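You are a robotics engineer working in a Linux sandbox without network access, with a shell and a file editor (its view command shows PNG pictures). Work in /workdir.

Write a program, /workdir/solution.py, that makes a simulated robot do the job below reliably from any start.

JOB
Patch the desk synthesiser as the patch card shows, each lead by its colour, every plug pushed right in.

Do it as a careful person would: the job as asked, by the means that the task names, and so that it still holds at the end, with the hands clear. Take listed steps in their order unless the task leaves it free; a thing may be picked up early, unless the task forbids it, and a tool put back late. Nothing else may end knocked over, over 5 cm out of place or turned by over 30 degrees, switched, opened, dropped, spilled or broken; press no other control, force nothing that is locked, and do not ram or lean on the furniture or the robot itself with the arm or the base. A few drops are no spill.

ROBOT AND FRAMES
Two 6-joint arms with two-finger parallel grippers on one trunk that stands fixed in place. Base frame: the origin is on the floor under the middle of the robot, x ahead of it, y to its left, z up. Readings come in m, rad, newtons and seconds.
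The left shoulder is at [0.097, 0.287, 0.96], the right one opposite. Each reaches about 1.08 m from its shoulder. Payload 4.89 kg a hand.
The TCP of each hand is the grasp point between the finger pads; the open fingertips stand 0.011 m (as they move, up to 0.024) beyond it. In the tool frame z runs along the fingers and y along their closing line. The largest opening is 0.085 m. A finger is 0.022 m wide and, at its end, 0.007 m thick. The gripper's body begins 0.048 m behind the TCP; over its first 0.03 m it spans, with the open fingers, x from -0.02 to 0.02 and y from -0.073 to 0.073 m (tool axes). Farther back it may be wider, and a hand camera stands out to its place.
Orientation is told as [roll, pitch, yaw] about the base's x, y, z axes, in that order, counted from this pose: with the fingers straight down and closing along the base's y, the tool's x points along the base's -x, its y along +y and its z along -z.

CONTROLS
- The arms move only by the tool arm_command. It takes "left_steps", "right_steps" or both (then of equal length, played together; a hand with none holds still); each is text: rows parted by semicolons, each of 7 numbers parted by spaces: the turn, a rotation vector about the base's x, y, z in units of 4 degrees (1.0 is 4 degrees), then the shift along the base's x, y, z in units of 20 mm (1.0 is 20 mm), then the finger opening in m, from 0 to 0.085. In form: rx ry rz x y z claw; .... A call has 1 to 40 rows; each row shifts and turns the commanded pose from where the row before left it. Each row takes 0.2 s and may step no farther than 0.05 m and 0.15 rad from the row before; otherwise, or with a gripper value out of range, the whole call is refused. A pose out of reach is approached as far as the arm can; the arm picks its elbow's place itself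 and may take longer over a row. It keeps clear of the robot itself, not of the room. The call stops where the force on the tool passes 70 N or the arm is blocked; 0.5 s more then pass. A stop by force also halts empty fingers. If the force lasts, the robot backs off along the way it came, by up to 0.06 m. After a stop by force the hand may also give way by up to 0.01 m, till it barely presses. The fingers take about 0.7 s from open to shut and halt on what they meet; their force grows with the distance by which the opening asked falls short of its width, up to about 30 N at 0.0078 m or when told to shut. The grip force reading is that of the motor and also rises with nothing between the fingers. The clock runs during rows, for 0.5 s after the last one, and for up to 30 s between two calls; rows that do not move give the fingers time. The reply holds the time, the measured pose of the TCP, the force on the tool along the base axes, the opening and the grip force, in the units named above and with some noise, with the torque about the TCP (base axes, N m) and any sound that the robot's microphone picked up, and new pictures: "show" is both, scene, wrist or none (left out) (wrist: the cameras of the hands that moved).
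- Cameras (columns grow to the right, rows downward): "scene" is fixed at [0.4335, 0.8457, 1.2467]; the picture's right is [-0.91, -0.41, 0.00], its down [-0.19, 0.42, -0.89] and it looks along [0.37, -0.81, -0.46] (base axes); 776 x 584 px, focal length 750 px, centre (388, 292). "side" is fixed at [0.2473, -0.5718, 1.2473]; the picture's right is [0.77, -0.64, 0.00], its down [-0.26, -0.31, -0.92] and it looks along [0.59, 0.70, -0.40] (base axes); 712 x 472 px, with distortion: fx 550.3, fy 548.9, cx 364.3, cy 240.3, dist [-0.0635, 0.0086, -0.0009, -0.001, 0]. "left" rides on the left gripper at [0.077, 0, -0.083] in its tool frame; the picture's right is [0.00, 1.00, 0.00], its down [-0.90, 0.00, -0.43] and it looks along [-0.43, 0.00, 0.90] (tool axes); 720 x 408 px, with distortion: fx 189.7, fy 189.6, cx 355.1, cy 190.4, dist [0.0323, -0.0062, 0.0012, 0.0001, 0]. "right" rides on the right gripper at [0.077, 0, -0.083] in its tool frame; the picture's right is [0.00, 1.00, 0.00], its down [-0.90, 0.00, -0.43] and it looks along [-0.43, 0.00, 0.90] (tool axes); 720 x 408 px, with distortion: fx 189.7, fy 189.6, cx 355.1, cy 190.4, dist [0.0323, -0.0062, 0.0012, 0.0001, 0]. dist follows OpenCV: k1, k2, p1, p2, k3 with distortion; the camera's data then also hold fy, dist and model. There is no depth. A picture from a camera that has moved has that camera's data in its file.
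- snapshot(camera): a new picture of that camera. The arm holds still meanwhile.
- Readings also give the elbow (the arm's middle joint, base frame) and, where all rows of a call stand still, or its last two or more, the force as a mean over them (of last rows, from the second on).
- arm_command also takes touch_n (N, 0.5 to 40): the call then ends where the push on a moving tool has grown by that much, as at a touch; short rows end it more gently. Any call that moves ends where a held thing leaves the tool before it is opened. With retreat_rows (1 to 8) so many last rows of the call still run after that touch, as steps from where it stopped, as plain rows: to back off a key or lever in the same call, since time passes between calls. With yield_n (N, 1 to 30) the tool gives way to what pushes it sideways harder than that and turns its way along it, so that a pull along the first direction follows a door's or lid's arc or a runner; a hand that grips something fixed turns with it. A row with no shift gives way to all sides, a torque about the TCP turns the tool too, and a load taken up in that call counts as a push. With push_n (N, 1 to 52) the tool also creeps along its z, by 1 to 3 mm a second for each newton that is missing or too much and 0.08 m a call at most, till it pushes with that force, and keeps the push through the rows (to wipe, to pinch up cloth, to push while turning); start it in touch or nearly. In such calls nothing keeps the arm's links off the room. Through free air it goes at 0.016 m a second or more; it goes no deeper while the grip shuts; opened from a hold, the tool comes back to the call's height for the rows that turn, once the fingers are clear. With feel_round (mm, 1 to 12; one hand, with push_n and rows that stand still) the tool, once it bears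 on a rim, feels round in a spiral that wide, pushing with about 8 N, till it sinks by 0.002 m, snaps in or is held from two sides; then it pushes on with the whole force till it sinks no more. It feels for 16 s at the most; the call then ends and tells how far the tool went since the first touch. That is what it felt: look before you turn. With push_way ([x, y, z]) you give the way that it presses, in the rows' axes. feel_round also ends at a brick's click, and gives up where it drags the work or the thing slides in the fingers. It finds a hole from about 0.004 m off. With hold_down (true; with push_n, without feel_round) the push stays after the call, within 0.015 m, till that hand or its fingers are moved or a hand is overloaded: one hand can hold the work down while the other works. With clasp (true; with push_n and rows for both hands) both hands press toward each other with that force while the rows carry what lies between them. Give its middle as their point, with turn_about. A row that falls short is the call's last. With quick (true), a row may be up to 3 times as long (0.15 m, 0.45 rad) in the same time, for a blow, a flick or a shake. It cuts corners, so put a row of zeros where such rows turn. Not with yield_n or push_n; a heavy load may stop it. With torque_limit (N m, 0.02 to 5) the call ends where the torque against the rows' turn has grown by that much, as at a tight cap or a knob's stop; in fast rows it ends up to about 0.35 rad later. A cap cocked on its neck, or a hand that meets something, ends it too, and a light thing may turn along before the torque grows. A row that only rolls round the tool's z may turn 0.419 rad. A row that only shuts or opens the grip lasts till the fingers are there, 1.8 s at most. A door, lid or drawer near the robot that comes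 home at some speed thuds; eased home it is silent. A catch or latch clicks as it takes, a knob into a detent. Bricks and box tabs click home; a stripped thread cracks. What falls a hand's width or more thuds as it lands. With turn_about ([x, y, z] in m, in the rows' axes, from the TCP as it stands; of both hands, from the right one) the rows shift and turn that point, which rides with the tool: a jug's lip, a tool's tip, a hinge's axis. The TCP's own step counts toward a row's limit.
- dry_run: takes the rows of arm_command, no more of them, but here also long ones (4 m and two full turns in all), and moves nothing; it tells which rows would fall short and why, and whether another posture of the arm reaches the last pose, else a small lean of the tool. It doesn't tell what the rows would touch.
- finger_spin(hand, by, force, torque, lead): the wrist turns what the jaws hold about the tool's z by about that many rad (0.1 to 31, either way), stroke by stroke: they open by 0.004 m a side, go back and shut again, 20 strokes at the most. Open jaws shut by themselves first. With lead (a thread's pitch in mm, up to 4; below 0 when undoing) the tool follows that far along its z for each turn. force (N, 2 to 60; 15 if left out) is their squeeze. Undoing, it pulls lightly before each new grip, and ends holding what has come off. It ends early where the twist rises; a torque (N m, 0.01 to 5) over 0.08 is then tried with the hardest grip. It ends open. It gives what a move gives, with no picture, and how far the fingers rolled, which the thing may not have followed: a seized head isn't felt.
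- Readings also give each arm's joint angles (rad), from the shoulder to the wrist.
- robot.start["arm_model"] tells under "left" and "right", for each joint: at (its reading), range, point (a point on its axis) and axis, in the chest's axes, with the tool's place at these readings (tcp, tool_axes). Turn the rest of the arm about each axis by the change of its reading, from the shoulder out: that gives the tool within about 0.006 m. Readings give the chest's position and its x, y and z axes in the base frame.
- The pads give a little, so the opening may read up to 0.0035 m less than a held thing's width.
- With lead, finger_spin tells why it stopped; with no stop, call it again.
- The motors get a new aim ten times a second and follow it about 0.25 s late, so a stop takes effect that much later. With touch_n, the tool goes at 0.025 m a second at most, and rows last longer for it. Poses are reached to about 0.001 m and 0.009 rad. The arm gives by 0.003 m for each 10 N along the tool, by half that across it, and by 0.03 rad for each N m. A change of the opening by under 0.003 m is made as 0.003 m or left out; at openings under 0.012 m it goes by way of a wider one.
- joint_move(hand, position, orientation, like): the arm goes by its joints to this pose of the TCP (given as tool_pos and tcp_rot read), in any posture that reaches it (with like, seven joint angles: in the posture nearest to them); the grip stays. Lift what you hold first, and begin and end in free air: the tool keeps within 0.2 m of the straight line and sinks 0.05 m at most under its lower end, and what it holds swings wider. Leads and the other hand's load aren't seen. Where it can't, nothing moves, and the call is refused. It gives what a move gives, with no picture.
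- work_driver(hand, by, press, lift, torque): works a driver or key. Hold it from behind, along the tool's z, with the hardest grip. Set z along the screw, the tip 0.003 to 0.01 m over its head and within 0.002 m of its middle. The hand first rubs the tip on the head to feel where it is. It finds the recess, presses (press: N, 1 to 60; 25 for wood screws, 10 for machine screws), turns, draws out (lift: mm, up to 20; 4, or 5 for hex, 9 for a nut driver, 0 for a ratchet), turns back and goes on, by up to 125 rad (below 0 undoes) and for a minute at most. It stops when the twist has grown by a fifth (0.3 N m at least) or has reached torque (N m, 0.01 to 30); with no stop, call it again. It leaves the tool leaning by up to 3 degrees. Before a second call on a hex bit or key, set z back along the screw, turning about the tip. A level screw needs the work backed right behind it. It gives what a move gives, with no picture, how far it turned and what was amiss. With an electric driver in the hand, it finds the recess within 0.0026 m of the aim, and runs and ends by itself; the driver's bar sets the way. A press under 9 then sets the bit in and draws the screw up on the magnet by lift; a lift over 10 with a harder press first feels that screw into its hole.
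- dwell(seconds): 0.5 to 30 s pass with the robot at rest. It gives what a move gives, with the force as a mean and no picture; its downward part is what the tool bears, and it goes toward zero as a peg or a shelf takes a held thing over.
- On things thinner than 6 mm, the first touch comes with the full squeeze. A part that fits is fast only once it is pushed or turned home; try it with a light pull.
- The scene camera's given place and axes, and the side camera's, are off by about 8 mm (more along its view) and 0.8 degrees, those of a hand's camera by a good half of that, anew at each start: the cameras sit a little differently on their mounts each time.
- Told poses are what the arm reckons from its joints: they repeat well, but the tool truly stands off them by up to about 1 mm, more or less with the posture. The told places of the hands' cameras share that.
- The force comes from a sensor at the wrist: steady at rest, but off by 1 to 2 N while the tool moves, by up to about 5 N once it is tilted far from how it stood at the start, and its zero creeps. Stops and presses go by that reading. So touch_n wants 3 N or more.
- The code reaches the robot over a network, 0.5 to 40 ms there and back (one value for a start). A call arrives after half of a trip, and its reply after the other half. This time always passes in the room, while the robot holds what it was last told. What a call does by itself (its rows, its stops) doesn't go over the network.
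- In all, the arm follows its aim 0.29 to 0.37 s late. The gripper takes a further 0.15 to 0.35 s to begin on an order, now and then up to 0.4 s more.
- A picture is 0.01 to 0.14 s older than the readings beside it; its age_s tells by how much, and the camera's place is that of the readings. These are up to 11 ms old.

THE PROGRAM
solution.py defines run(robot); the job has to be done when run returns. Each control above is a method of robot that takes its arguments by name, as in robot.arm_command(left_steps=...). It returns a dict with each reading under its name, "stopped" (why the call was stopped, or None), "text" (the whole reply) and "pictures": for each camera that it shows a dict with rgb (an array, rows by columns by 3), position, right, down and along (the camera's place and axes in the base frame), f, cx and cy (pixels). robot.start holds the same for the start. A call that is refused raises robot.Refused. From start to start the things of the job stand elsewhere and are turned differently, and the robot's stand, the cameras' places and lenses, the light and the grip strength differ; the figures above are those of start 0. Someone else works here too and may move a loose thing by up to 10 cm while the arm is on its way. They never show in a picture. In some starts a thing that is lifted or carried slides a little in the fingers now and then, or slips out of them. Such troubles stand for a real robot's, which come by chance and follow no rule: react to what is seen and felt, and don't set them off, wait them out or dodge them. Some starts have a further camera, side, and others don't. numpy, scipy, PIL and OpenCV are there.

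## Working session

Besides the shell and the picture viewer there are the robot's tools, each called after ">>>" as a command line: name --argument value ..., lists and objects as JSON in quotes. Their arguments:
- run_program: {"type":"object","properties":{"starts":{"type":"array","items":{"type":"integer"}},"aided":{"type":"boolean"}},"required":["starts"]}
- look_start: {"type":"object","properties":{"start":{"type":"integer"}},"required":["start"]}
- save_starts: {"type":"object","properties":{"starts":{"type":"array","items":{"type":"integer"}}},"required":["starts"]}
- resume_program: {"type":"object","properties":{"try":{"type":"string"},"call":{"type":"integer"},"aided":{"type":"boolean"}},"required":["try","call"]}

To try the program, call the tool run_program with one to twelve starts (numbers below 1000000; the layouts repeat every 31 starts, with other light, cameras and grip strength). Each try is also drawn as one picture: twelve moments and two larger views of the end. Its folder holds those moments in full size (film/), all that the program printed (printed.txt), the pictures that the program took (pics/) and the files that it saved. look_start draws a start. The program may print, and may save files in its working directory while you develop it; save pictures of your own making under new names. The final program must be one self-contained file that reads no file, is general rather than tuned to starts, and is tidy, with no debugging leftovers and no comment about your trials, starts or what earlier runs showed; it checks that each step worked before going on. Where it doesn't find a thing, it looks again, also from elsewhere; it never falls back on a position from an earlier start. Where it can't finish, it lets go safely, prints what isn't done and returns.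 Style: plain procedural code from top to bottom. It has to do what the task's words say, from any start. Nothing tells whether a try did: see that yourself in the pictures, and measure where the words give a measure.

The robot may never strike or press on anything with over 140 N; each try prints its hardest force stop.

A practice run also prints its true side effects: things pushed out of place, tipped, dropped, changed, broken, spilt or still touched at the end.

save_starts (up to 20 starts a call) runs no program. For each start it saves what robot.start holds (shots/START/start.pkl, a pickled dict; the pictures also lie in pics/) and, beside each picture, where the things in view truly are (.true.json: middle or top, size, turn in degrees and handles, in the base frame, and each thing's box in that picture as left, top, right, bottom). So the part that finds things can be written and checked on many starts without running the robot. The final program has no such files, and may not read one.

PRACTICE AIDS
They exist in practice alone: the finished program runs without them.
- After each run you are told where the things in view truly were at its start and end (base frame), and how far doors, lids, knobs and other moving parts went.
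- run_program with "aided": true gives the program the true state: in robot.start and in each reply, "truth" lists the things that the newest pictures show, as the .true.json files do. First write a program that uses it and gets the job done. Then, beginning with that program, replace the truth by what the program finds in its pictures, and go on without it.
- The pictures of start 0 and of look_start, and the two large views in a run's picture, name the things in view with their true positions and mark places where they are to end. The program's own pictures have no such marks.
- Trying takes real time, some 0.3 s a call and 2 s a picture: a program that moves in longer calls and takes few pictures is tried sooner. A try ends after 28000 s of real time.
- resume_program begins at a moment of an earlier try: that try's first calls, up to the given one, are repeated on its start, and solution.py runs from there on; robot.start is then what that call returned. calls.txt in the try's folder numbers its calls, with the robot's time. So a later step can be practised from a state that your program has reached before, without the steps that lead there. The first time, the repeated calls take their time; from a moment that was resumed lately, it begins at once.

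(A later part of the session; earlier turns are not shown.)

```bash
cd /workdir/dev && ls && cat build.sh && wc -l p*.py && cat p4_job.py
```

```text
ba.py
build.sh
c1.py
c2.py
c3.py
cam.py
card_probe.py
cardviews.pkl
force_behind.py
h1.py
h2.py
h3.py
h4.py
layouts.pkl
log_tail.py
lv.py
p1_base.py
p2_plugs.py
p2b_card.py
p3_arms.py
p4_job.py
probe_lib.py
sheet.py
stats.py
survey_run.py
t1.py
t10.py
t2.py
t3.py
t4.py
t5.py
t6.py
t7.py
t8.py
t9.py
tr.py
#!/bin/bash
cd /workdir/dev
cat p1_base.py p2_plugs.py p2b_card.py p3_arms.py p4_job.py "$@" > ../solution.py 2>/dev/null
python3 -m py_compile ../solution.py && wc -l ../solution.py
  272 p1_base.py
  155 p2_plugs.py
   79 p2b_card.py
  170 p3_arms.py
  589 p4_job.py
   28 probe_lib.py
 1293 total


# ---------------------------------------------------------------- the survey

def before_panel(job, place, yaw, lean, roll=0.0):
    """A hand's pose given from the panel."""
    return np.r_[on_panel(job['panel'], place), job['panel'][3] + yaw, lean, roll]


def survey(job):
    """Find the synthesiser and measure it, the cameras' mounts and their colour casts."""
    for shift in ([0, 0, 0], [-0.06, 0, 0.08], [0.03, 0, -0.04]):
        views = []
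        for hand in HANDS:
            move(job, hand, [shifted(park_pose(hand), shift)])
            views.append(mounted(snapshot(job, hand), np.zeros(6)))
        job['panel'], likeness = search_panel(views, panel_pattern(), np.array([0.84, 0.0, JACK_GUESS, 0.0]),
                                              (0.18, 0.22, 0.8), (0.008, 0.006, 0.05))
        if likeness < 0.35:
            continue
        job['casts'] = {hand: table_colour(view, job['panel']) for hand, view in zip(HANDS, views)}
        pictures = []
        for hand in HANDS:
            take_turn(job, hand)
            for across, back, up, yaw, lean in [(-0.14, -0.135, 0.12, -0.5, 0.65), (-0.03, -0.135, 0.10, 0.3, 0.65),
                                                (-0.06, -0.065, 0.05, 0.0, 0.2), (-0.06, -0.12, 0.087, -0.1, 0.9)]:
                move(job, hand, [before_panel(job, [SIDE[hand] * across, back, up], SIDE[hand] * yaw, lean)])
                picture = snapshot(job, hand)
                picture['free'] = free_pixels(mounted(picture, np.zeros(6)), pose_of(job, hand)[:3])
                pictures.append((hand, picture))
        job['panel'], job['mounts'], good = calibrate(pictures, job['panel'])
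        if good:
            job['front'] = learn_front([mounted(picture, job['mounts'][hand]) for hand, picture in pictures], job['panel'])
            return True
    return False


def read_card(job):
    """Look at the card from above the synthesiser. Returns its patch, or None."""
    x, y = job['panel'][:2]
    guess = np.array([x + 0.32, y, table_height(job) + 0.004, 0.0])
    for hand in HANDS[::-1]:
        take_turn(job, hand)
        for ahead, aside, height, yaw, lean in [(0.10, 0.03, 0.31, -0.09, 0.75), (0.04, 0.10, 0.34, -0.3, 0.85),
                                                (0.0, 0.12, 0.34, 0.1, 0.9)]:
            poses = [at_height(job, np.array([x + ahead - back, y + SIDE[hand] * aside, 0, SIDE[hand] * yaw, lean, 0]),
                               height) for back in np.arange(0.0, 0.3, 0.01)]
            job['claw'][hand] = WIDE_OPEN
            travel(job, hand, first_in_reach(hand, poses))
            job['claw'][hand] = OPENING
            patch = card_in_view(mounted(snapshot(job, hand), job['mounts'][hand]), guess)
            if patch:
                return patch
    return None


def viewing_pose(job, hand, across):
    """A pose above the front of the case from which the hand's camera sees the panel."""
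    across = SIDE[hand] * np.clip(SIDE[hand] * across, -0.11, 0.02)
    return first_in_reach(hand, [before_panel(job, [across, -back, 0.09], 0.0, 0.55) for back in (0.10, 0.13, 0.17)])


def update_panel(job, hand):
    """Measure the panel anew from a viewing pose, or else from farther back. Returns the view, or None."""
    for back in (0.0, 0.05, 0.05):
        if back:
            move(job, hand, [shifted(pose_of(job, hand), back * (0.4 * UP - heading(job['panel'][3])))], stride=0.02)
        view = look(job, hand)
        panel = track_panel(view, job['front'], job['panel'])
        if panel is not None:
            job['panel'] = panel
            return view
    return None


# ---------------------------------------------------------------- finding a plug

def floor_under(job, view, place):
    """The height of the tray or the table, whichever lies round the place."""
    steps = np.arange(-0.02, 0.021, 0.002)
    around = level_grid(place, 0.0, steps, steps)
    on_tray = seen_at(view, 'wood', around).sum() > seen_at(view, 'table', around).sum()
    return table_height(job) + TRAY_FLOOR * on_tray


def loose_plugs(job, view, colour, centre, span):
    """This colour's plugs that lie near the centre, the clearest first."""
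    found = []
    for plug in spot_plugs(view, colour, np.r_[centre[:2], table_height(job) + TRAY_FLOOR + RADIUS], span):
        sight = plug[:3] - view['eye']
        plug[:3] += sight * (floor_under(job, view, plug[:3]) + RADIUS - plug[2]) / sight[2]
        for start in (plug, np.r_[plug[:3] - 0.009 * heading(plug[3]), plug[3] + np.pi, 0.0]):
            pose, likeness = fit_plug([view], colour, start, np.array([1e-4, 1e-3]))
            pose[3] = wrap(pose[3])
            if likeness > 0.85 and abs(pose[1]) < 0.55 and case_gap(job, pose[None, :3]) > 0:
                found.append((likeness, pose))
    plugs = []
    for _, pose in sorted(found, key=lambda entry: -entry[0]):
        if all(np.linalg.norm(pose[:3] - other[:3]) > 0.016 for other in plugs):
            plugs.append(pose)
    return plugs


def hand_for(job, place):
    return 'left' if place[1] > 0.3 * job['panel'][1] else 'right'


def overview(job, place, yaw):
    """A view down on the place from above everything."""
    hand = hand_for(job, place)
    poses = [at_height(job, np.r_[np.r_[place[:2], 0] - back * heading(yaw), yaw, lean, 0.0], TRAVEL_HEIGHT)
             for back, lean in [(0.0, 0.15), (0.03, 0.3), (0.07, 0.4), (0.12, 0.5), (0.2, 0.6)]]
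    take_turn(job, hand)
    travel(job, hand, first_in_reach(hand, poses))
    return look(job, hand)


def search_places(job):
    """Places that cover the table round the synthesiser, those beside it first."""
    return [job['panel'][:3] + [ahead, side * aside, 0.0]
            for ahead, aside in [(0.06, 0.30), (-0.11, 0.12), (-0.10, 0.34), (0.18, 0.30)] for side in (-1, 1)]


def close_look(job, colour, plug):
    """Hover over a plug. Returns the hand, the view and the plug as seen there, or None."""
    hand = hand_for(job, plug)
    yaws = [plug[3]] if abs(plug[3]) < 2.0 else []
    poses = [np.r_[plug[:3] + height * UP + ahead * heading(yaw), yaw, lean, 0.0]
             for ahead, lean in [(0.015, GRIP_LEAN), (-0.01, 0.45)]
             for yaw in yaws + [wrap(plug[3] + np.pi), 0.0] for height in (0.045, 0.07, 0.10, 0.135)]
    poses = [pose for pose in poses if in_reach(hand, pose) and route_gap(job, [pose], OPENING) > 0.010]
    if not poses:
        return None
    take_turn(job, hand)
    travel(job, hand, poses[0])
    view = look(job, hand)
    plugs = loose_plugs(job, view, colour, plug, 0.06)
    return (hand, view, min(plugs, key=lambda seen: np.linalg.norm(seen[:3] - plug[:3]))) if plugs else None


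def find_plug(job, colour):
    """Look for a loose plug of this colour: where its lead was last seen, then all over the table."""
    places = search_places(job)
    if colour in job['last_seen']:
        last = job['last_seen'][colour]
        places = [last] + sorted(places, key=lambda place: np.linalg.norm(place - last))
    for yaw in (0.0, 0.5):
        for place in places:
            plugs = loose_plugs(job, overview(job, place, -np.sign(place[1]) * yaw), colour, place, 0.24)
            for plug in sorted(plugs, key=lambda plug: -case_gap(job, plug[None, :3]))[:3]:
                found = close_look(job, colour, plug)
                if found:
                    job['last_seen'][colour] = found[2][:3]
                    return found
    return None


# ---------------------------------------------------------------- taking a plug

def grip_pose(plug, lean=GRIP_LEAN, roll=0.0, reverse=False):
    return np.r_[plug[:3] - GRIP_BACK * heading(plug[3]), wrap(plug[3] + np.pi * reverse), lean, roll]


def finger_trouble(job, view, pose, side, opening):
    """The share of a fingertip's landing place that cables or the tray's rim take up."""
    def patch(length, inner, outer):
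        return level_grid(pose[:3], pose[3], np.arange(-length, length, 0.001), side * np.arange(inner, outer, 0.001))

    on_tray = pose[2] > table_height(job) + RADIUS + TRAY_FLOOR / 2
    outer = opening / 2 + 0.008
    cables = seen_at(view, 'lead', patch(0.012, 0.009, outer)) > 0.45
    margin = 0.005 * on_tray
    other_floor = seen_at(view, 'table' if on_tray else 'wood', patch(0.012 + margin, 0.009, outer + margin)) > 0.6
    return max(cables.mean(), other_floor.mean())


def grip_fits(job, hand, pose, opening, gap):
    return in_reach(hand, pose) and route_gap(job, [pose, shifted(pose, 0.04 * UP)], opening) > gap


def choose_grips(job, hand, view, plug):
    """(pose, opening, neat) of the possible grips, the best first. Only a neat grip is fit for plugging in."""
    grips = []
    pose = grip_pose(plug)
    for opening in (OPENING, 0.018):
        trouble = max(finger_trouble(job, view, pose, side, opening) for side in (-1, 1))
        if grip_fits(job, hand, pose, opening, 0.003):
            grips.append((trouble * 20 + (opening < OPENING) * 0.5, pose, opening, True))
    for reverse in (False, True):
        for roll in (0.0, 0.28, -0.28, 0.4, -0.4, 0.6, -0.6):
            pose = grip_pose(plug, 0.03, roll, reverse)
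            low_sides = [-np.sign(roll)] if roll else [-1, 1]
            trouble = max(finger_trouble(job, view, pose, side, 0.018) for side in low_sides)
            if grip_fits(job, hand, pose, 0.018, 0.003):
                grips.append((1.3 + min(trouble * 10, 1.0) + 2 * abs(roll) + reverse, pose, 0.018, False))
    return [grip[1:] for grip in sorted(grips, key=lambda grip: grip[0])]


def lowest_corner(pose, opening):
    return hand_points(pose, opening)[:, 2].min()


def feel_floor(job, hand, pose, floor):
    """Lower the hand over this pose until it touches. Returns the fingertips' height there, or None."""
    opening = job['now'][hand + '_grip_width']
    down = shifted(pose, (floor - lowest_corner(pose, opening)) * UP)
    if not move(job, hand, [shifted(down, 0.014 * UP)], stride=0.005, rest=0, touch_n=5):
        if not move(job, hand, [shifted(down, -0.008 * UP)], stride=0.0012, rest=0, touch_n=3):
            return None
    return lowest_corner(pose_of(job, hand), opening)


def pick(job, hand, plug, pose, opening):
    """Pinch the plug with the fingertips on the floor beside it.

    Returns how far its axis lies above the pinch point, or None where the fingers came down on something else.
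    """
    floor = plug[2] - RADIUS
    job['claw'][hand] = opening
    travel(job, hand, shifted(pose, 0.03 * UP))
    felt = feel_floor(job, hand, pose, floor)
    if felt is None or felt > floor + 0.009:
        return None
    nudge(job, hand, (0.0007 - (opening / 2 - RADIUS) * abs(np.sin(pose[5]))) * UP, rest=0)
    set_fingers(job, hand, 0.0)
    return felt + RADIUS - pose_of(job, hand)[2] if abs(felt - floor) < 0.002 else None


def free_spot(job, hand, view, pose):
    """A pose nearby where the held plug would lie flat, with room for a neat grip."""
    steps = np.arange(-0.15, 0.151, 0.01)
    spots = level_grid(pose[:3], 0.0, steps, steps).reshape(-1, 3)
    yaws = [pose[3] * share for share in (1.0, 0.6, 0.3, 0.0)]
    tries = sorted(((np.linalg.norm(spot - pose[:3]) + 0.04 * abs(yaw - pose[3]), spot, yaw)
                    for spot in spots if spot[0] > 0.64 for yaw in yaws), key=lambda entry: entry[0])
    for width, gap in ((0.028, 0.015), (0.022, 0.006), (0.012, 0.006)):
        for _, spot, yaw in tries:
            area = level_grid(np.r_[spot[:2], table_height(job) + RADIUS], yaw, np.arange(-0.036, 0.036, 0.003),
                              np.arange(-width, width + 0.001, 0.003))
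            for name, floor in (('wood', TRAY_FLOOR), ('table', 0.0)):
                place = at_height(job, np.r_[spot, yaw, GRIP_LEAN, 0.0], floor + RADIUS)
                if (seen_at(view, name, area + floor * UP) > 0.5).mean() > 0.985 \
                        and grip_fits(job, hand, place, OPENING, gap):
                    return place
    return at_height(job, before_panel(job, [-SIDE[hand] * 0.12, -0.14, 0], 0.0, GRIP_LEAN), RADIUS)


def lay_down(job, hand, view, height):
    """Carry the held plug at this height to a free spot, and leave it there. Returns the spot."""
    start = pose_of(job, hand)
    spot = free_spot(job, hand, view, start)
    goal = np.r_[spot[:4], start[4:]] if height < CARRY_HEIGHT else spot
    carry(job, hand, at_height(job, goal, height), height)
    feel_floor(job, hand, goal, spot[2] - RADIUS)
    nudge(job, hand, 0.0012 * UP, rest=0)
    let_go(job, hand)
    return spot


def let_go(job, hand):
    """Open the fingers a little and draw them straight back."""
    set_fingers(job, hand, 0.018)
    pose = pose_of(job, hand)
    move(job, hand, [shifted(pose, -0.022 * aim(*pose[3:])[:, 2])], stride=0.008, rest=0)


def carry(job, hand, goal, height):
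    """Lift the held plug and take it to the goal, round the synthesiser rather than over it."""
    start = pose_of(job, hand)
    lifted = at_height(job, start, height)
    across, back, _ = from_panel(job['panel'], start[:3])
    routes = [[lifted, goal]]
    for aside in (0.0, 0.03, 0.06):
        out = np.sign(across) * aside
        corners = [np.r_[on_panel(job['panel'], [across + out, depth, 0])[:2], lifted[2:]]
                   for depth in (back, min(back, -0.09))]
        routes.append([lifted] + corners + [goal])

    def gap(route):
        pins = np.array([pose[:3] + (TIP + GRIP_BACK) * heading(pose[3]) for pose in steps_along(route, 0.015)])
        return min(route_gap(job, route, 2 * RADIUS), case_gap(job, pins))

    wanted = min(0.02, gap([lifted]) - 0.001, gap([goal]) - 0.001)
    route = next((route for route in routes if gap(route) > wanted), max(routes, key=gap))
    move(job, hand, route, stride=0.02)


# ---------------------------------------------------------------- plugging in

def pin_at(job, jack, hold, roll, depth, above=0.0):
    """The pose that holds the plug square to the panel, the tip of its pin at this depth in the jack."""
    level = turn('z', job['panel'][3]) @ turn('x', roll)
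    pinch = on_panel(job['panel'], JACK_POINTS[jack] + [0, depth, above]) - level @ [hold['reach'], 0, hold['rise']]
    return np.r_[pinch, job['panel'][3], hold['lean'], roll]


def holding_poses(job, hand, jack):
    """(cost, pose) of the ways for this hand to press on top of the case, those near the jack first."""
    tries = []
    for across, depth, yaw, lean, roll in product(np.linspace(-0.14, 0.14, 8), (0.08, 0.105), (0.3, 0.7, 1.1, 1.5),
                                                  (0.2, 0.5, 0.75), (0.0, 0.35)):
        pose = np.r_[on_panel(job['panel'], [across, depth, CASE_HIGH[2] + 0.006]),
                     -SIDE[hand] * yaw, lean, -SIDE[hand] * roll]
        if in_reach(hand, shifted(pose, 0.04 * UP)):
            points = hand_points(pose, 0.0)
            if case_gap(job, points[np.linalg.norm(points - pose[:3], axis=1) > 0.05]) > 0.012:
                tries.append((abs(across - JACK_POINTS[jack, 0]) + depth + 0.1 * lean ** 2 + 0.2 * roll, pose))
    return sorted(tries, key=lambda entry: entry[0])


def plan_hands(job, hand, jack, hold):
    """The roll of the hand that plugs in and the pose of the one that holds the case, or None where none fit."""
    holders = holding_poses(job, OTHER[hand], jack)
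    most_roll = 0.35 if jack - int(SIDE[hand]) in job['taken'] else 0.65
    best = (np.inf, None)
    for roll in np.arange(0.0, most_roll, 0.1) * -SIDE[hand]:
        working = [pin_at(job, jack, hold, roll, PIN + 0.005), pin_at(job, jack, hold, roll, -0.04, 0.04)]
        for cost, pose in holders if in_reach(hand, working[0]) else []:
            cost += 0.25 * abs(roll)
            if cost < best[0]:
                gap = min(hands_gap({hand: place, OTHER[hand]: pose}) for place in working)
                cost += 8 * max(0.035 - gap, 0)
                if gap > 0.025 and cost < best[0]:
                    best = (cost, (roll, pose))
    return best[1]


def hold_case(job, hand, pose):
    """Press the synthesiser down with this hand, so that a push on a plug does not slide it away."""
    job['claw'][hand] = 0.0
    above = shifted(pose, 0.035 * UP)
    move(job, hand, [shifted(above, 0.04 * UP - 0.08 * heading(pose[3])), above], rest=1)
    top = job['panel'][2] + CASE_HIGH[2]
    felt = feel_floor(job, hand, pose, top)
    if felt is None or abs(felt - top) > 0.005:
        return False
    play(job, hand, [np.zeros(6)] * 5, push_n=HOLD_DOWN, push_way=[0, 0, -1], hold_down=True)
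    return True


def release_case(job, hand):
    pose = pose_of(job, hand)
    if pose[2] < park_pose(hand)[2] - 0.02:
        nudge(job, hand, 0.02 * UP, stride=0.005, rest=0)
        job['claw'][hand] = OPENING
        move(job, hand, [shifted(pose, 0.07 * UP - 0.08 * heading(pose[3])), park_pose(hand)], rest=0)


def depth_past(job, hand, mouth):
    return (pose_of(job, hand)[:3] - mouth[:3]) @ heading(mouth[3])


def push_on(job, hand, mouth, resting, home):
    """Push the plug toward the depth where it should be home, giving way to side loads. Returns whether it snapped."""
    def load():
        force = job['now'][hand + '_force'] - resting
        return -force @ inward, force - (force @ inward) * inward

    inward = heading(mouth[3])
    for _ in range(10):
        depth, (push, aside) = depth_past(job, hand, mouth), load()
        if 'snap' in job['heard'] or push > HARDEST_PUSH or depth > home + 0.003:
            break
        step = np.clip(home + 0.004 - depth - push / STIFFNESS, 0.002, 0.006)
        nudge(job, hand, step * inward + np.clip(0.6 * aside / STIFFNESS, -0.001, 0.001), stride=0.0015, rest=1)
    nudge(job, hand, -max(load()[0], 0) / STIFFNESS * inward, stride=0.002, rest=0)
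    return 'snap' in job['heard']


def push_from_behind(job, hand, mouth):
    """Close the fingers round the boot of a plug in the jack and push on its barrel. Returns whether it is home."""
    inward = heading(mouth[3])
    home = PIN + GRIP_BACK - SHOULDER - FINGER_WIDTH / 2
    set_fingers(job, hand, 0.016)
    move(job, hand, [shifted(mouth, (home - PIN + 0.001) * inward)], stride=0.004, rest=0)
    set_fingers(job, hand, 0.006)
    resting = np.array(job['now'][hand + '_force'])
    if move(job, hand, [shifted(mouth, (home + 0.006) * inward)], stride=0.002, rest=0, touch_n=20):
        if abs(depth_past(job, hand, mouth) - home) < 0.002:
            return True
    return push_on(job, hand, mouth, resting, home)


def push_home(job, hand, mouth):
    """Feel the pin into the jack before it and push. Returns 'home', 'part way', or None where it did not enter."""
    inward = heading(mouth[3])
    move(job, hand, [shifted(mouth, -0.004 * inward)], stride=0.002)
    if np.linalg.norm(pose_of(job, hand)[:3] - mouth[:3]) > 0.008:
        return None
    resting = np.array(job['now'][hand + '_force'])
    job['heard'].discard('snap')
    move(job, hand, [shifted(mouth, 0.009 * inward)], stride=0.0012, rest=0, touch_n=8)
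    if depth_past(job, hand, mouth) < 0.0035:
        play(job, hand, [np.zeros(6)] * 5, feel_round=6, push_n=15, push_way=list(inward))
        if depth_past(job, hand, mouth) < 0.0035:
            return None
        mouth = np.r_[pose_of(job, hand)[:3] - depth_past(job, hand, mouth) * inward, mouth[3:]]
        move(job, hand, [shifted(mouth, depth_past(job, hand, mouth) * inward)], stride=0.001)
    return 'home' if push_on(job, hand, mouth, resting, PIN) or push_from_behind(job, hand, mouth) else 'part way'


def held_colour(job, hand, view, hold):
    """The colour of the plug between the fingers, judged where it is least paled by reflections."""
    pose = pose_of(job, hand)
    spots = np.array(list(product(np.arange(-0.018, 0.008, 0.001), (-0.0015, 0.0015), [hold['rise'] + 0.003])))
    points = pose[:3] + spots @ plug_axes(np.r_[pose[:4], pose[4] - hold['lean']]).T
    tints = sample(view['rgb'].astype(np.float32) / view['cast'], project(view, points)) + 1
    tints /= tints.sum(axis=1, keepdims=True)
    tint = np.median(tints[np.argsort(tints.std(axis=1))[len(tints) // 2:]], axis=0)
    return COLOURS[np.argmin(np.linalg.norm(TINTS / TINTS.sum(axis=1, keepdims=True) - tint, axis=1))]


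def steady_case(job, hand, jack, hold):
    """From a viewing pose, have the other hand hold the case. Returns this hand's roll and last view, or None."""
    for _ in range(3):
        if update_panel(job, hand) is None:
            return None
        planned = job['panel']
        plan = plan_hands(job, hand, jack, hold)
        if not plan:
            return None
        roll, holder = plan
        view = update_panel(job, hand) if hold_case(job, OTHER[hand], holder) else None
        if view and np.linalg.norm(job['panel'][:3] - planned[:3]) < 0.02:
            return roll, view
        release_case(job, OTHER[hand])
    return None


def plug_in(job, hand, colour, jack, hold):
    """Carry the held plug to the jack and push it in. Returns how far it went, as push_home does."""
    carry(job, hand, viewing_pose(job, hand, JACK_POINTS[jack, 0]), CARRY_HEIGHT)
    ready = holds_plug(job, hand) and steady_case(job, hand, jack, hold)
    if not ready or not holds_plug(job, hand) or held_colour(job, hand, ready[1], hold) != colour:
        return None
    roll = ready[0]
    approach = [(-0.04, 0.04), (-0.012, 0.014), (-0.006, 0.0)]
    move(job, hand, [pin_at(job, jack, hold, roll, *place) for place in approach], stride=0.02)
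    panel = refit_panel(look(job, hand), job['panel'], 3)
    job['panel'] = job['panel'] if panel is None else panel
    return push_home(job, hand, pin_at(job, jack, hold, roll, 0.0)) if holds_plug(job, hand) else None


def back_off(job, hand):
    """Take both hands from the case, this one to where it has a view of the panel."""
    pose = pose_of(job, hand)
    across, back, up = from_panel(job['panel'], pose[:3])
    stops = [before_panel(job, [across, -0.07, max(up, 0.045)], 0.0, GRIP_LEAN, pose[5])] if back > -0.07 else []
    move(job, hand, stops + [viewing_pose(job, hand, across)], stride=0.025)
    release_case(job, OTHER[hand])


def check_jacks(job, hand):
    """From a viewing pose, note the jacks that have lost their plug. A pop with none empty casts doubt on all."""
    view = update_panel(job, hand)
    empty = [index for index, _ in panel_dots(view, job['panel'], 0.002) if index in job['taken']] if view else []
    for jack in empty:
        job['last_seen'][job['taken'].pop(jack)] = on_panel(job['panel'], JACK_POINTS[jack] - [0, 0.06, 0])
    if 'pop' in job['heard'] and not empty:
        job['unsure'] |= set(job['taken'])
    job['unsure'] -= set(empty)
    job['heard'].discard('pop')


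def put_back(job, hand, colour, jack):
    """After a try that failed, draw the plug from the jack and lay it down."""
    if holds_plug(job, hand):
        nudge(job, hand, -0.02 * heading(job['panel'][3]), stride=0.004)
    else:
        let_go(job, hand)
    back_off(job, hand)
    if holds_plug(job, hand):
        poses = [before_panel(job, [JACK_POINTS[jack, 0], -back, 0.05], 0.0, GRIP_LEAN) for back in (0.09, 0.12, 0.15)]
        move(job, hand, [first_in_reach(hand, poses)], stride=0.02)
        job['last_seen'][colour] = lay_down(job, hand, look(job, hand), CARRY_HEIGHT)[:3]


def patch_jack(job, colour, jack):
    """Put a loose plug of this colour into the jack."""
    misses = 0
    for _ in range(8):
        found = find_plug(job, colour)
        if not found:
            return
        hand, view, plug = found
        grips = choose_grips(job, hand, view, plug)
        if not grips:
            continue
        pose, opening, neat = grips[misses % len(grips)]
        rise = pick(job, hand, plug, pose, opening)
        if not holds_plug(job, hand):
            misses += 1
            let_go(job, hand)
            continue
        misses = 0
        if not neat or rise is None:
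            job['last_seen'][colour] = lay_down(job, hand, view, 0.035)[:3]
            continue
        hold = {'reach': TIP + GRIP_BACK, 'rise': rise, 'lean': pose_of(job, hand)[4]}
        reached = plug_in(job, hand, colour, jack, hold)
        if not reached:
            put_back(job, hand, colour, jack)
            continue
        let_go(job, hand)
        job['taken'][jack] = colour
        if reached != 'home':
            job['unsure'].add(jack)
        back_off(job, hand)
        check_jacks(job, hand)
        if jack in job['taken']:
            return


def press_again(job, jack):
    """Push once more on the plug in this jack. Returns whether it is home."""
    hand = hand_for(job, on_panel(job['panel'], JACK_POINTS[jack]))
    hold = {'reach': TIP + GRIP_BACK, 'rise': 0.0, 'lean': GRIP_LEAN}
    take_turn(job, hand)
    job['claw'][hand] = 0.018
    travel(job, hand, viewing_pose(job, hand, JACK_POINTS[jack, 0]))
    ready = steady_case(job, hand, jack, hold)
    home = False
    if ready:
        stops = [pin_at(job, jack, hold, ready[0], *place) for place in [(-0.03, 0.05), (0.006, 0.02), (0.006, 0.0)]]
        move(job, hand, stops[:2], stride=0.02)
        job['heard'].discard('snap')
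        if not move(job, hand, stops[2:], stride=0.004, touch_n=6):
            home = push_from_behind(job, hand, pin_at(job, jack, hold, ready[0], 0.0))
        let_go(job, hand)
    back_off(job, hand)
    return home


# ---------------------------------------------------------------- the job

def order_of_work(job, patch):
    """(colour, jack) of all plugs: on each side the inner leads first, and of each lead the nearer jack."""
    def rank(lead):
        own = across.get(lead[0])
        return (sum(0 < other / own < 1 for other in across.values()), abs(own)) if own else (len(patch), 0.0)

    for place in search_places(job):
        unseen = [colour for colour, _, _ in patch if colour not in job['last_seen']]
        view = overview(job, place, 0.0) if unseen else None
        for colour in unseen:
            for plug in loose_plugs(job, view, colour, place, 0.24)[:1]:
                job['last_seen'][colour] = plug[:3]
    across = {colour: from_panel(job['panel'], place)[0] for colour, place in job['last_seen'].items()}
    return [(colour, jack) for colour, *jacks in sorted(patch, key=rank)
            for jack in sorted(jacks, key=lambda jack: abs(JACK_POINTS[jack, 0] - across.get(colour, 0.0)))]


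def patch_all(job, work):
    """Plug in what is missing, and look the panel over, till all is in."""
    for _ in range(3):
        for colour, jack in work:
            if jack not in job['taken']:
                patch_jack(job, colour, jack)
        for hand in HANDS:
            take_turn(job, hand)
            travel(job, hand, viewing_pose(job, hand, -SIDE[hand] * 0.07))
            check_jacks(job, hand)
        job['unsure'] = {jack for jack in sorted(job['unsure']) if not press_again(job, jack)}
        if len(job['taken']) == len(work) and not job['unsure']:
            return


def run(robot):
    job = {'robot': robot, 'now': robot.start, 'claw': {hand: OPENING for hand in HANDS}, 'heard': set(),
           'taken': {}, 'unsure': set(), 'last_seen': {}}
    if not survey(job):
        print('Nothing is patched: the synthesiser was not found.')
        return
    patch = read_card(job)
    if not patch:
        print('Nothing is patched: the patch card could not be read.')
        return
    work = order_of_work(job, patch)
    try:
        patch_all(job, work)
    except robot.Refused as refusal:
        print('A move was refused:', refusal)
    for hand in HANDS:
        if holds_plug(job, hand):
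            lay_down(job, hand, look(job, hand), CARRY_HEIGHT)
        travel(job, hand, park_pose(hand))
    for colour, jack in work:
        if jack not in job['taken'] or jack in job['unsure']:
            print('Not done: the %s lead is not pushed home in %s.' % (colour, JACKS[jack]))
```

```bash
cd /workdir/dev && cat p1_base.py && cat log_tail.py
```

```text
"""Patch the desk synthesiser as its patch card shows."""
from itertools import product

import cv2
import numpy as np
from scipy import ndimage
from scipy.optimize import least_squares, linear_sum_assignment
from scipy.spatial.distance import cdist
from scipy.spatial.transform import Rotation

UP = np.array([0.0, 0.0, 1.0])
TOOL_DOWN = np.diag([-1.0, 1.0, -1.0])
HANDS = ('left', 'right')
OTHER = {'left': 'right', 'right': 'left'}
SIDE = {'left': 1.0, 'right': -1.0}
ARM_ROOT = {hand: np.array([0.06, SIDE[hand] * 0.42, 0.96]) for hand in HANDS}

# The synthesiser, measured from its middle jack: to the right, into the case, upward.
JACKS = ['OSC IN', 'OSC OUT', 'LFO OUT', 'ECHO IN', 'ECHO OUT', 'STEPS IN', 'STEPS OUT',
         'AMP IN', 'AMP OUT', 'FILTER IN', 'FILTER OUT']
JACK_POINTS = np.array([[(i - 5) * 0.027, 0.0, 0.0] for i in range(len(JACKS))])
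KNOB_POINTS = np.array([[(i - 5) * 0.027, -0.0005, 0.053] for i in (0.5, 2, 3.5, 5.5, 7.5, 9.5)])
PANEL_DOTS = np.vstack([JACK_POINTS, KNOB_POINTS])
JACK_HEIGHT = 0.040
CASE_LOW = np.array([-0.160, -0.003, -JACK_HEIGHT])
CASE_HIGH = np.array([0.160, 0.131, 0.079])
JACK_GUESS = 0.78

# The patch card, measured along its face from the middle of its lower edge.
CARD_LEAN = 0.53
CARD_PITCH = 0.0494
CARD_ROWS = 0.2315 - CARD_PITCH * np.arange(5)
CARD_FIELDS = {'OUT': (-0.190, -0.0625), 'IN': (0.084, 0.189)}
CARD_PLUGS = (-0.037, 0.057)
LETTER_WIDTHS = {' ': 28, 'I': 28, 'F': 61, 'L': 61, 'T': 61, 'E': 67, 'P': 67, 'S': 67, 'O': 78, 'M': 83}

# A plug is x, y, z of its barrel's middle, its yaw and its pitch. Lengths run from there toward the pin.
COLOURS = ('red', 'yellow', 'green', 'blue', 'white')
TINTS = np.array([(0.95, 0.32, 0.3), (1.1, 0.9, 0.3), (0.36, 0.7, 0.39), (0.3, 0.46, 0.86), (1.18, 1.15, 1.1)])
RADIUS = 0.0055
SHOULDER = 0.013
PIN = 0.014
TIP = SHOULDER + PIN
BOOT_END = -0.023
PLUG_PARTS = [((SHOULDER, RADIUS), (-SHOULDER, RADIUS)), ((-SHOULDER, 0.004), (BOOT_END, 0.0027))]
TRAY_FLOOR = 0.005

# A hand's pose is x, y, z of its pinch point (near the fingertips), its yaw, lean and roll.
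PINCH = 0.021
GRIP_BACK = 0.003
GRIP_LEAN = 0.21
FINGER_WIDTH = 0.022
OPENING = 0.024
WIDE_OPEN = 0.085
TRAVEL_HEIGHT = 0.17
CARRY_HEIGHT = 0.075
STIFFNESS = 4500.0
HOLD_DOWN = 35
HARDEST_PUSH = 45


# ---------------------------------------------------------------- geometry

def turn(axis, angle):
    return Rotation.from_euler(axis, angle).as_matrix()


def heading(yaw):
    return np.array([np.cos(yaw), np.sin(yaw), 0.0])


def wrap(angle):
    return (angle + np.pi) % (2 * np.pi) - np.pi


def ramp(values, low, high):
    return np.clip((values - low) / (high - low), 0, 1)


def aim(yaw, lean, roll=0.0):
    """Tool axes with the fingers pointing down, leaning ahead along the heading."""
    return turn('z', yaw) @ turn('x', roll) @ turn('y', -lean) @ TOOL_DOWN


def panel_axes(panel):
    """Columns: right, into the case, up. A panel is x, y, z of its middle jack and its yaw."""
    return turn('z', panel[3] - np.pi / 2)


def on_panel(panel, points):
    return panel[:3] + np.asarray(points) @ panel_axes(panel).T


def from_panel(panel, points):
    return (np.asarray(points) - panel[:3]) @ panel_axes(panel)


# ---------------------------------------------------------------- cameras

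def mounted(picture, mount):
    """The picture with its told pose corrected by the camera's mounting error."""
    u, _, vt = np.linalg.svd(np.array([picture['right'], picture['down'], picture['along']], float).T)
    axes = u @ vt
    return dict(picture, eye=np.asarray(picture['position']) + axes @ mount[:3],
                axes=axes @ Rotation.from_rotvec(mount[3:]).as_matrix())


def project(view, points):
    """Pixels of base-frame points; what lies outside the lens's field goes far off the picture."""
    local = (np.asarray(points) - view['eye']) @ view['axes']
    depth = np.maximum(local[..., 2], 1e-6)
    x, y = local[..., 0] / depth, local[..., 1] / depth
    k1, k2, p1, p2, k3 = view.get('dist', np.zeros(5))
    r2 = np.minimum(x * x + y * y, 5.5)
    gain = 1 + r2 * (k1 + r2 * (k2 + r2 * k3))
    xd = x * gain + 2 * p1 * x * y + p2 * (r2 + 2 * x * x)
    yd = y * gain + p1 * (r2 + 2 * y * y) + 2 * p2 * x * y
    pixels = np.stack([view['f'] * xd + view['cx'], view.get('fy', view['f']) * yd + view['cy']], -1)
    return np.where((r2 < 5.5)[..., None], pixels, -1000.0)


def sample(image, pixels, outside=np.nan):
    """Values of a float image at pixels of any shape."""
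    flat = np.asarray(pixels, np.float32).reshape(-1, 2)
    count = len(flat)
    flat = np.resize(flat, (-(-count // 1024), 1024, 2))
    values = cv2.remap(image, flat, None, cv2.INTER_LINEAR, borderMode=cv2.BORDER_CONSTANT,
                       borderValue=(outside,) * 4)
    return values.reshape((-1,) + image.shape[2:])[:count].reshape(pixels.shape[:-1] + image.shape[2:])


def free_pixels(view, pinch):
    """1 where the own gripper, nearly shut, is not in the picture."""
    mask = np.ones(view['rgb'].shape[:2], np.uint8)
    half = np.array([[30, -16], [50, -6], [54, 22], [104, 30], [150, 76], [310, 230]])
    outline = project(view, pinch) + np.vstack([half, half[::-1] * [-1, 1]])
    return cv2.fillPoly(mask, [outline.astype(np.int32)], 0)


def grey(view):
    return view['rgb'].astype(np.float32).mean(axis=2)


# ---------------------------------------------------------------- the panel

def panel_pattern():
    """Spots of the front that are dark (-1) or bright (+1)."""
    across = JACK_POINTS[:, 0]
    dark = [(x, 0.053) for x in KNOB_POINTS[:, 0]] * 3 + [(x, -0.029) for x in across]
    dark += [(x, 0.017) for x, name in zip(across, JACKS) if name.endswith('OUT')]
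    dark += [(side * 0.155, z) for side in (-1, 1) for z in (-0.01, 0.02, 0.05)]
    dark += [(x, 0.073) for x in across[::2]]
    bright = [(x, -0.012) for x in across] + [(x, 0.003) for x in across[:-1] + 0.008]
    bright += [(x + side * 0.014, 0.053) for x in np.delete(KNOB_POINTS[:, 0], 1) for side in (-1, 1)] * 2
    points = np.array([(x, 0.0, z) for x, z in dark + bright])
    return points, np.r_[-np.ones(len(dark)), np.ones(len(bright))]


def shades(view):
    """The picture's log brightness, with NaN where the own gripper is in the way."""
    image = 2 * np.log(cv2.GaussianBlur(grey(view), (0, 0), 0.8) + 80)
    return np.where(view.get('free', 1) > 0, image, np.nan).astype(np.float32)


def learn_front(views, panel):
    """The front as these views show it: spots and their shades."""
    across, up = np.meshgrid(np.arange(-0.1575, 0.16, 0.0025), np.arange(-0.037, 0.076, 0.0025))
    points = np.stack([across, 0 * across, up], -1)
    layers = np.ma.masked_invalid([sample(shades(view), project(view, on_panel(panel, points))) for view in views])
    front = np.ma.median(layers - np.ma.median(layers, axis=(1, 2), keepdims=True), axis=0).filled(0.0)
    return points[1::3, 1::3].reshape(-1, 3), ndimage.gaussian_filter(front, 0.6)[1::3, 1::3].ravel()


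def search_panel(views, pattern, centre, spans, steps):
    """The best (panel, likeness) on a grid of x, y and yaw round the centre."""
    points, wanted = pattern
    offsets = [np.arange(-span, span + step / 2, step) for span, step in zip(spans, steps)]
    places = centre[:3] + np.stack(np.meshgrid(offsets[0], offsets[1], [0.0]), -1).reshape(-1, 3)
    images = [shades(view) for view in views]
    best = (centre, -1.0)
    for yaw in centre[3] + offsets[2]:
        spots = places[:, None] + points @ turn('z', yaw - np.pi / 2).T
        likeness = 0.0
        for view, image in zip(views, images):
            values = sample(image, project(view, spots))
            seen = np.isfinite(values)
            count = seen.sum(axis=1, keepdims=True) + 1e-6
            pair = [(both - both.sum(axis=1, keepdims=True) / count) * seen
                    for both in (np.nan_to_num(values), wanted * seen)]
            match = (pair[0] * pair[1]).sum(axis=1) / np.prod(np.linalg.norm(pair, axis=2) + 0.5, axis=0)
            likeness = likeness + match * ramp(seen.mean(axis=1), 0.0, 0.7) / len(views)
        if likeness.max() > best[1]:
            best = (np.r_[places[likeness.argmax()], yaw], likeness.max())
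    return best


def panel_dots(view, panel, reach):
    """(index, pixel) of the jacks and knobs seen as clean dark dots within reach of where they should be."""
    image = grey(view)
    found = []
    for index, dot in enumerate(PANEL_DOTS):
        radius = 0.0055 if index < len(JACKS) else 0.0105
        x, z = np.meshgrid(*[np.linspace(-radius, radius, 31)] * 2)
        patch = np.stack([x, 0 * x, z], -1)
        spread = np.hypot(x, z) / radius
        centre = dot.copy()
        for _ in range(5):
            values = sample(image, project(view, on_panel(panel, centre + patch)), 0.0)
            ring = values[(spread > 0.85) & (spread <= 1.0)]
            ground = max(np.median(ring), 1.0)
            weight = np.clip(0.85 - values / ground, 0, None) * (spread < 0.9) + 1e-9
            centre += (patch * weight[..., None]).sum(axis=(0, 1)) / weight.sum()
        clean = ring.std() < 0.09 * ground and ground > 40 and weight.max() > 0.1
        if clean and np.linalg.norm(centre - dot) < reach:
            found.append((index, project(view, on_panel(panel, centre))))
    return found


def calibrate(pictures, panel):
    """Fit the panel and both cameras' mounts to pictures, given as (hand, picture), from many sides."""
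    def mount(state, hand):
        return state[4:].reshape(2, 6)[HANDS.index(hand)]

    def misfit(state, dots):
        rows = [(project(mounted(picture, mount(state, hand)), on_panel(state[:4], PANEL_DOTS[[i for i, _ in seen]]))
                 - [pixel for _, pixel in seen]).ravel() for (hand, picture), seen in zip(pictures, dots) if seen]
        return np.concatenate(rows + [state[4:] * np.tile([40, 40, 40, 20, 20, 20], 2)])

    views = [mounted(picture, np.zeros(6)) for _, picture in pictures]
    panel, _ = search_panel(views, panel_pattern(), panel, (0.032, 0.032, 0.12), (0.004, 0.004, 0.02))
    state = np.r_[panel, np.zeros(12)]
    for first in (True, False):
        views = [mounted(picture, mount(state, hand)) for hand, picture in pictures]
        dots = [panel_dots(view, settle_panel(view, panel), 0.009) if first else panel_dots(view, state[:4], 0.004)
                for view in views]
        fit = least_squares(misfit, state, args=(dots,), x_scale=1e-3, loss='soft_l1', f_scale=0.3)
        state = fit.x
    counts = {hand: sum(len(seen) for (h, _), seen in zip(pictures, dots) if h == hand) for hand in HANDS}
    good = min(counts.values()) >= 25 and np.median(np.abs(fit.fun)) < 0.3
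    return state[:4], {hand: mount(state, hand) for hand in HANDS}, good


def settle_panel(view, panel):
    """The panel shifted by up to a centimetre to where this one view shows it."""
    tries = [search_panel([view], panel_pattern(), panel + [0, 0, dz, 0], (0.01, 0.01, 0.03), (0.002, 0.002, 0.015))
             for dz in (-0.004, 0.0, 0.004)]
    return max(tries, key=lambda found: found[1])[0]


def refit_panel(view, panel, least_dots):
    """The panel's pose made exact by the dots in one view, or None where they do not bear it out."""
    def misfit(change):
        points = on_panel(panel + np.insert(change, 2, 0), PANEL_DOTS[[index for index, _ in dots]])
        return np.r_[(project(view, points) - [pixel for _, pixel in dots]).ravel(), change * [100, 100, 20]]

    dots = panel_dots(view, panel, 0.003)
    if len(dots) < least_dots:
        return None
    fit = least_squares(misfit, np.zeros(3), x_scale=1e-3, loss='soft_l1', f_scale=0.3)
    return panel + np.insert(fit.x, 2, 0) if np.median(np.abs(fit.fun)) < 0.5 else None


def track_panel(view, front, panel):
    """The panel's pose in a view of its whole front, or None. It may have been moved from the given one."""
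    sparse = (front[0][::3], front[1][::3])
    found = []
    for rough in (panel, search_panel([view], sparse, panel, (0.126, 0.126, 0.48), (0.007, 0.007, 0.06))[0]):
        for step in (0.003, 0.001):
            rough, likeness = search_panel([view], front, rough, np.array([3, 3, 24]) * step, np.array([1, 1, 8]) * step)
        found.append((likeness, rough))
    likeness, rough = max(found, key=lambda entry: entry[0])
    return refit_panel(view, rough, 5) if likeness > 0.55 else None


import pickle as _pickle, time as _time
_LOG = []
_T0 = _time.time()
_TRACE = open('trace.txt', 'w')
def _say(*a):
    print(*a, file=_TRACE, flush=True)
def _r(x):
    if isinstance(x, np.ndarray): return '[' + ' '.join('%.4f' % v for v in x.ravel()) + ']' if x.size < 10 else '<arr>'
    if isinstance(x, (float, np.floating)): return '%.4f' % x
    if isinstance(x, dict): return '<d>' if len(x) > 5 else '{' + ', '.join('%s:%s' % (k, _r(v)) for k, v in x.items()) + '}'
    if isinstance(x, (list, tuple)): return '(' + ', '.join(_r(v) for v in x[:4]) + ')'
    return str(x)[:60]
_STACK = []
_CALLS = [0]
def _wrap(name):
    f = globals()[name]
    def g(job, *a, **k):
        _STACK.append(name)
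        _say('  ' * len(_STACK) + '>', name, *[_r(x) for x in a], 'call', _CALLS[0], 't', job['now']['t'], 'real %d' % (_time.time() - _T0))
        out = f(job, *a, **k)
        _say('  ' * len(_STACK) + '<', name, _r(out))
        _STACK.pop()
        return out
    globals()[name] = g
for _n in ['survey', 'overview', 'close_look', 'choose_grips', 'pick', 'feel_floor', 'lay_down', 'plug_in', 'patch_jack', 'update_panel', 'carry', 'read_card', 'held_colour', 'check_jacks', 'measure_hold', 'order_of_work', 'loose_plugs', 'push_from_behind', 'press_again', 'put_back', 'hold_case', 'push_home', 'plan_hands']:
    if _n in globals(): _wrap(_n)
_play = play
def play(job, hand, rows, **options):
    out = _play(job, hand, rows, **options)
    _CALLS[0] += -(-len(rows) // 40)
    n = job['now']
    if out or _STACK[-1:] in (['push_home'], ['pick'], ['hold_case'], ['push_from_behind']) or 'heard' in n['text']:
        p = pose_of(job, hand)
        _say('  ' * len(_STACK) + '   .', hand[0], len(rows), 'P', (from_panel(job['panel'], p[:3]) * 1000).round(1) if 'panel' in job else '', np.degrees(p[3:]).round(1), 'F', n[hand + '_force'], 'w', n[hand + '_grip_width'], str(out)[:70] if out else '', [l for l in n['text'].splitlines() if 'heard' in l] or '')
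    return out
def snapshot(job, hand):
    r = job['robot'].snapshot(camera=hand)
    listen(job, r)
    _CALLS[0] += 1
    e = dict(tag='/'.join(_STACK), hand=hand, pic=r['pictures'][hand], truth=r.get('truth'), now={k: v for k, v in job['now'].items() if k not in ('pictures', 'truth')},
             job={k: (v.copy() if isinstance(v, (dict, set)) else v) for k, v in job.items() if k not in ('robot', 'now')}, call=_CALLS[0])
    _pickle.dump(e, open('v%03d.pkl' % len(_LOG), 'wb'))
    _say('  ' * len(_STACK) + '   # view', len(_LOG))
    _LOG.append(1)
    return r['pictures'][hand]

_FAILS = [0]
_plug_in = plug_in
def plug_in(job, *a):
    out = _plug_in(job, *a)
    _FAILS[0] += not out
    return out
_find = find_plug
def find_plug(job, *a):
    if _FAILS[0] > MAX_FAILS or job['now']['t'] > MAX_T:
        raise SystemError('dev stop')
    return _find(job, *a)
_run = run
def run(robot):
    try:
        _run(robot)
    except SystemError as e:
        print(e)
    print('fails', _FAILS[0], 'real %d' % (_time.time() - _T0))
MAX_FAILS, MAX_T = 3, 1200
```

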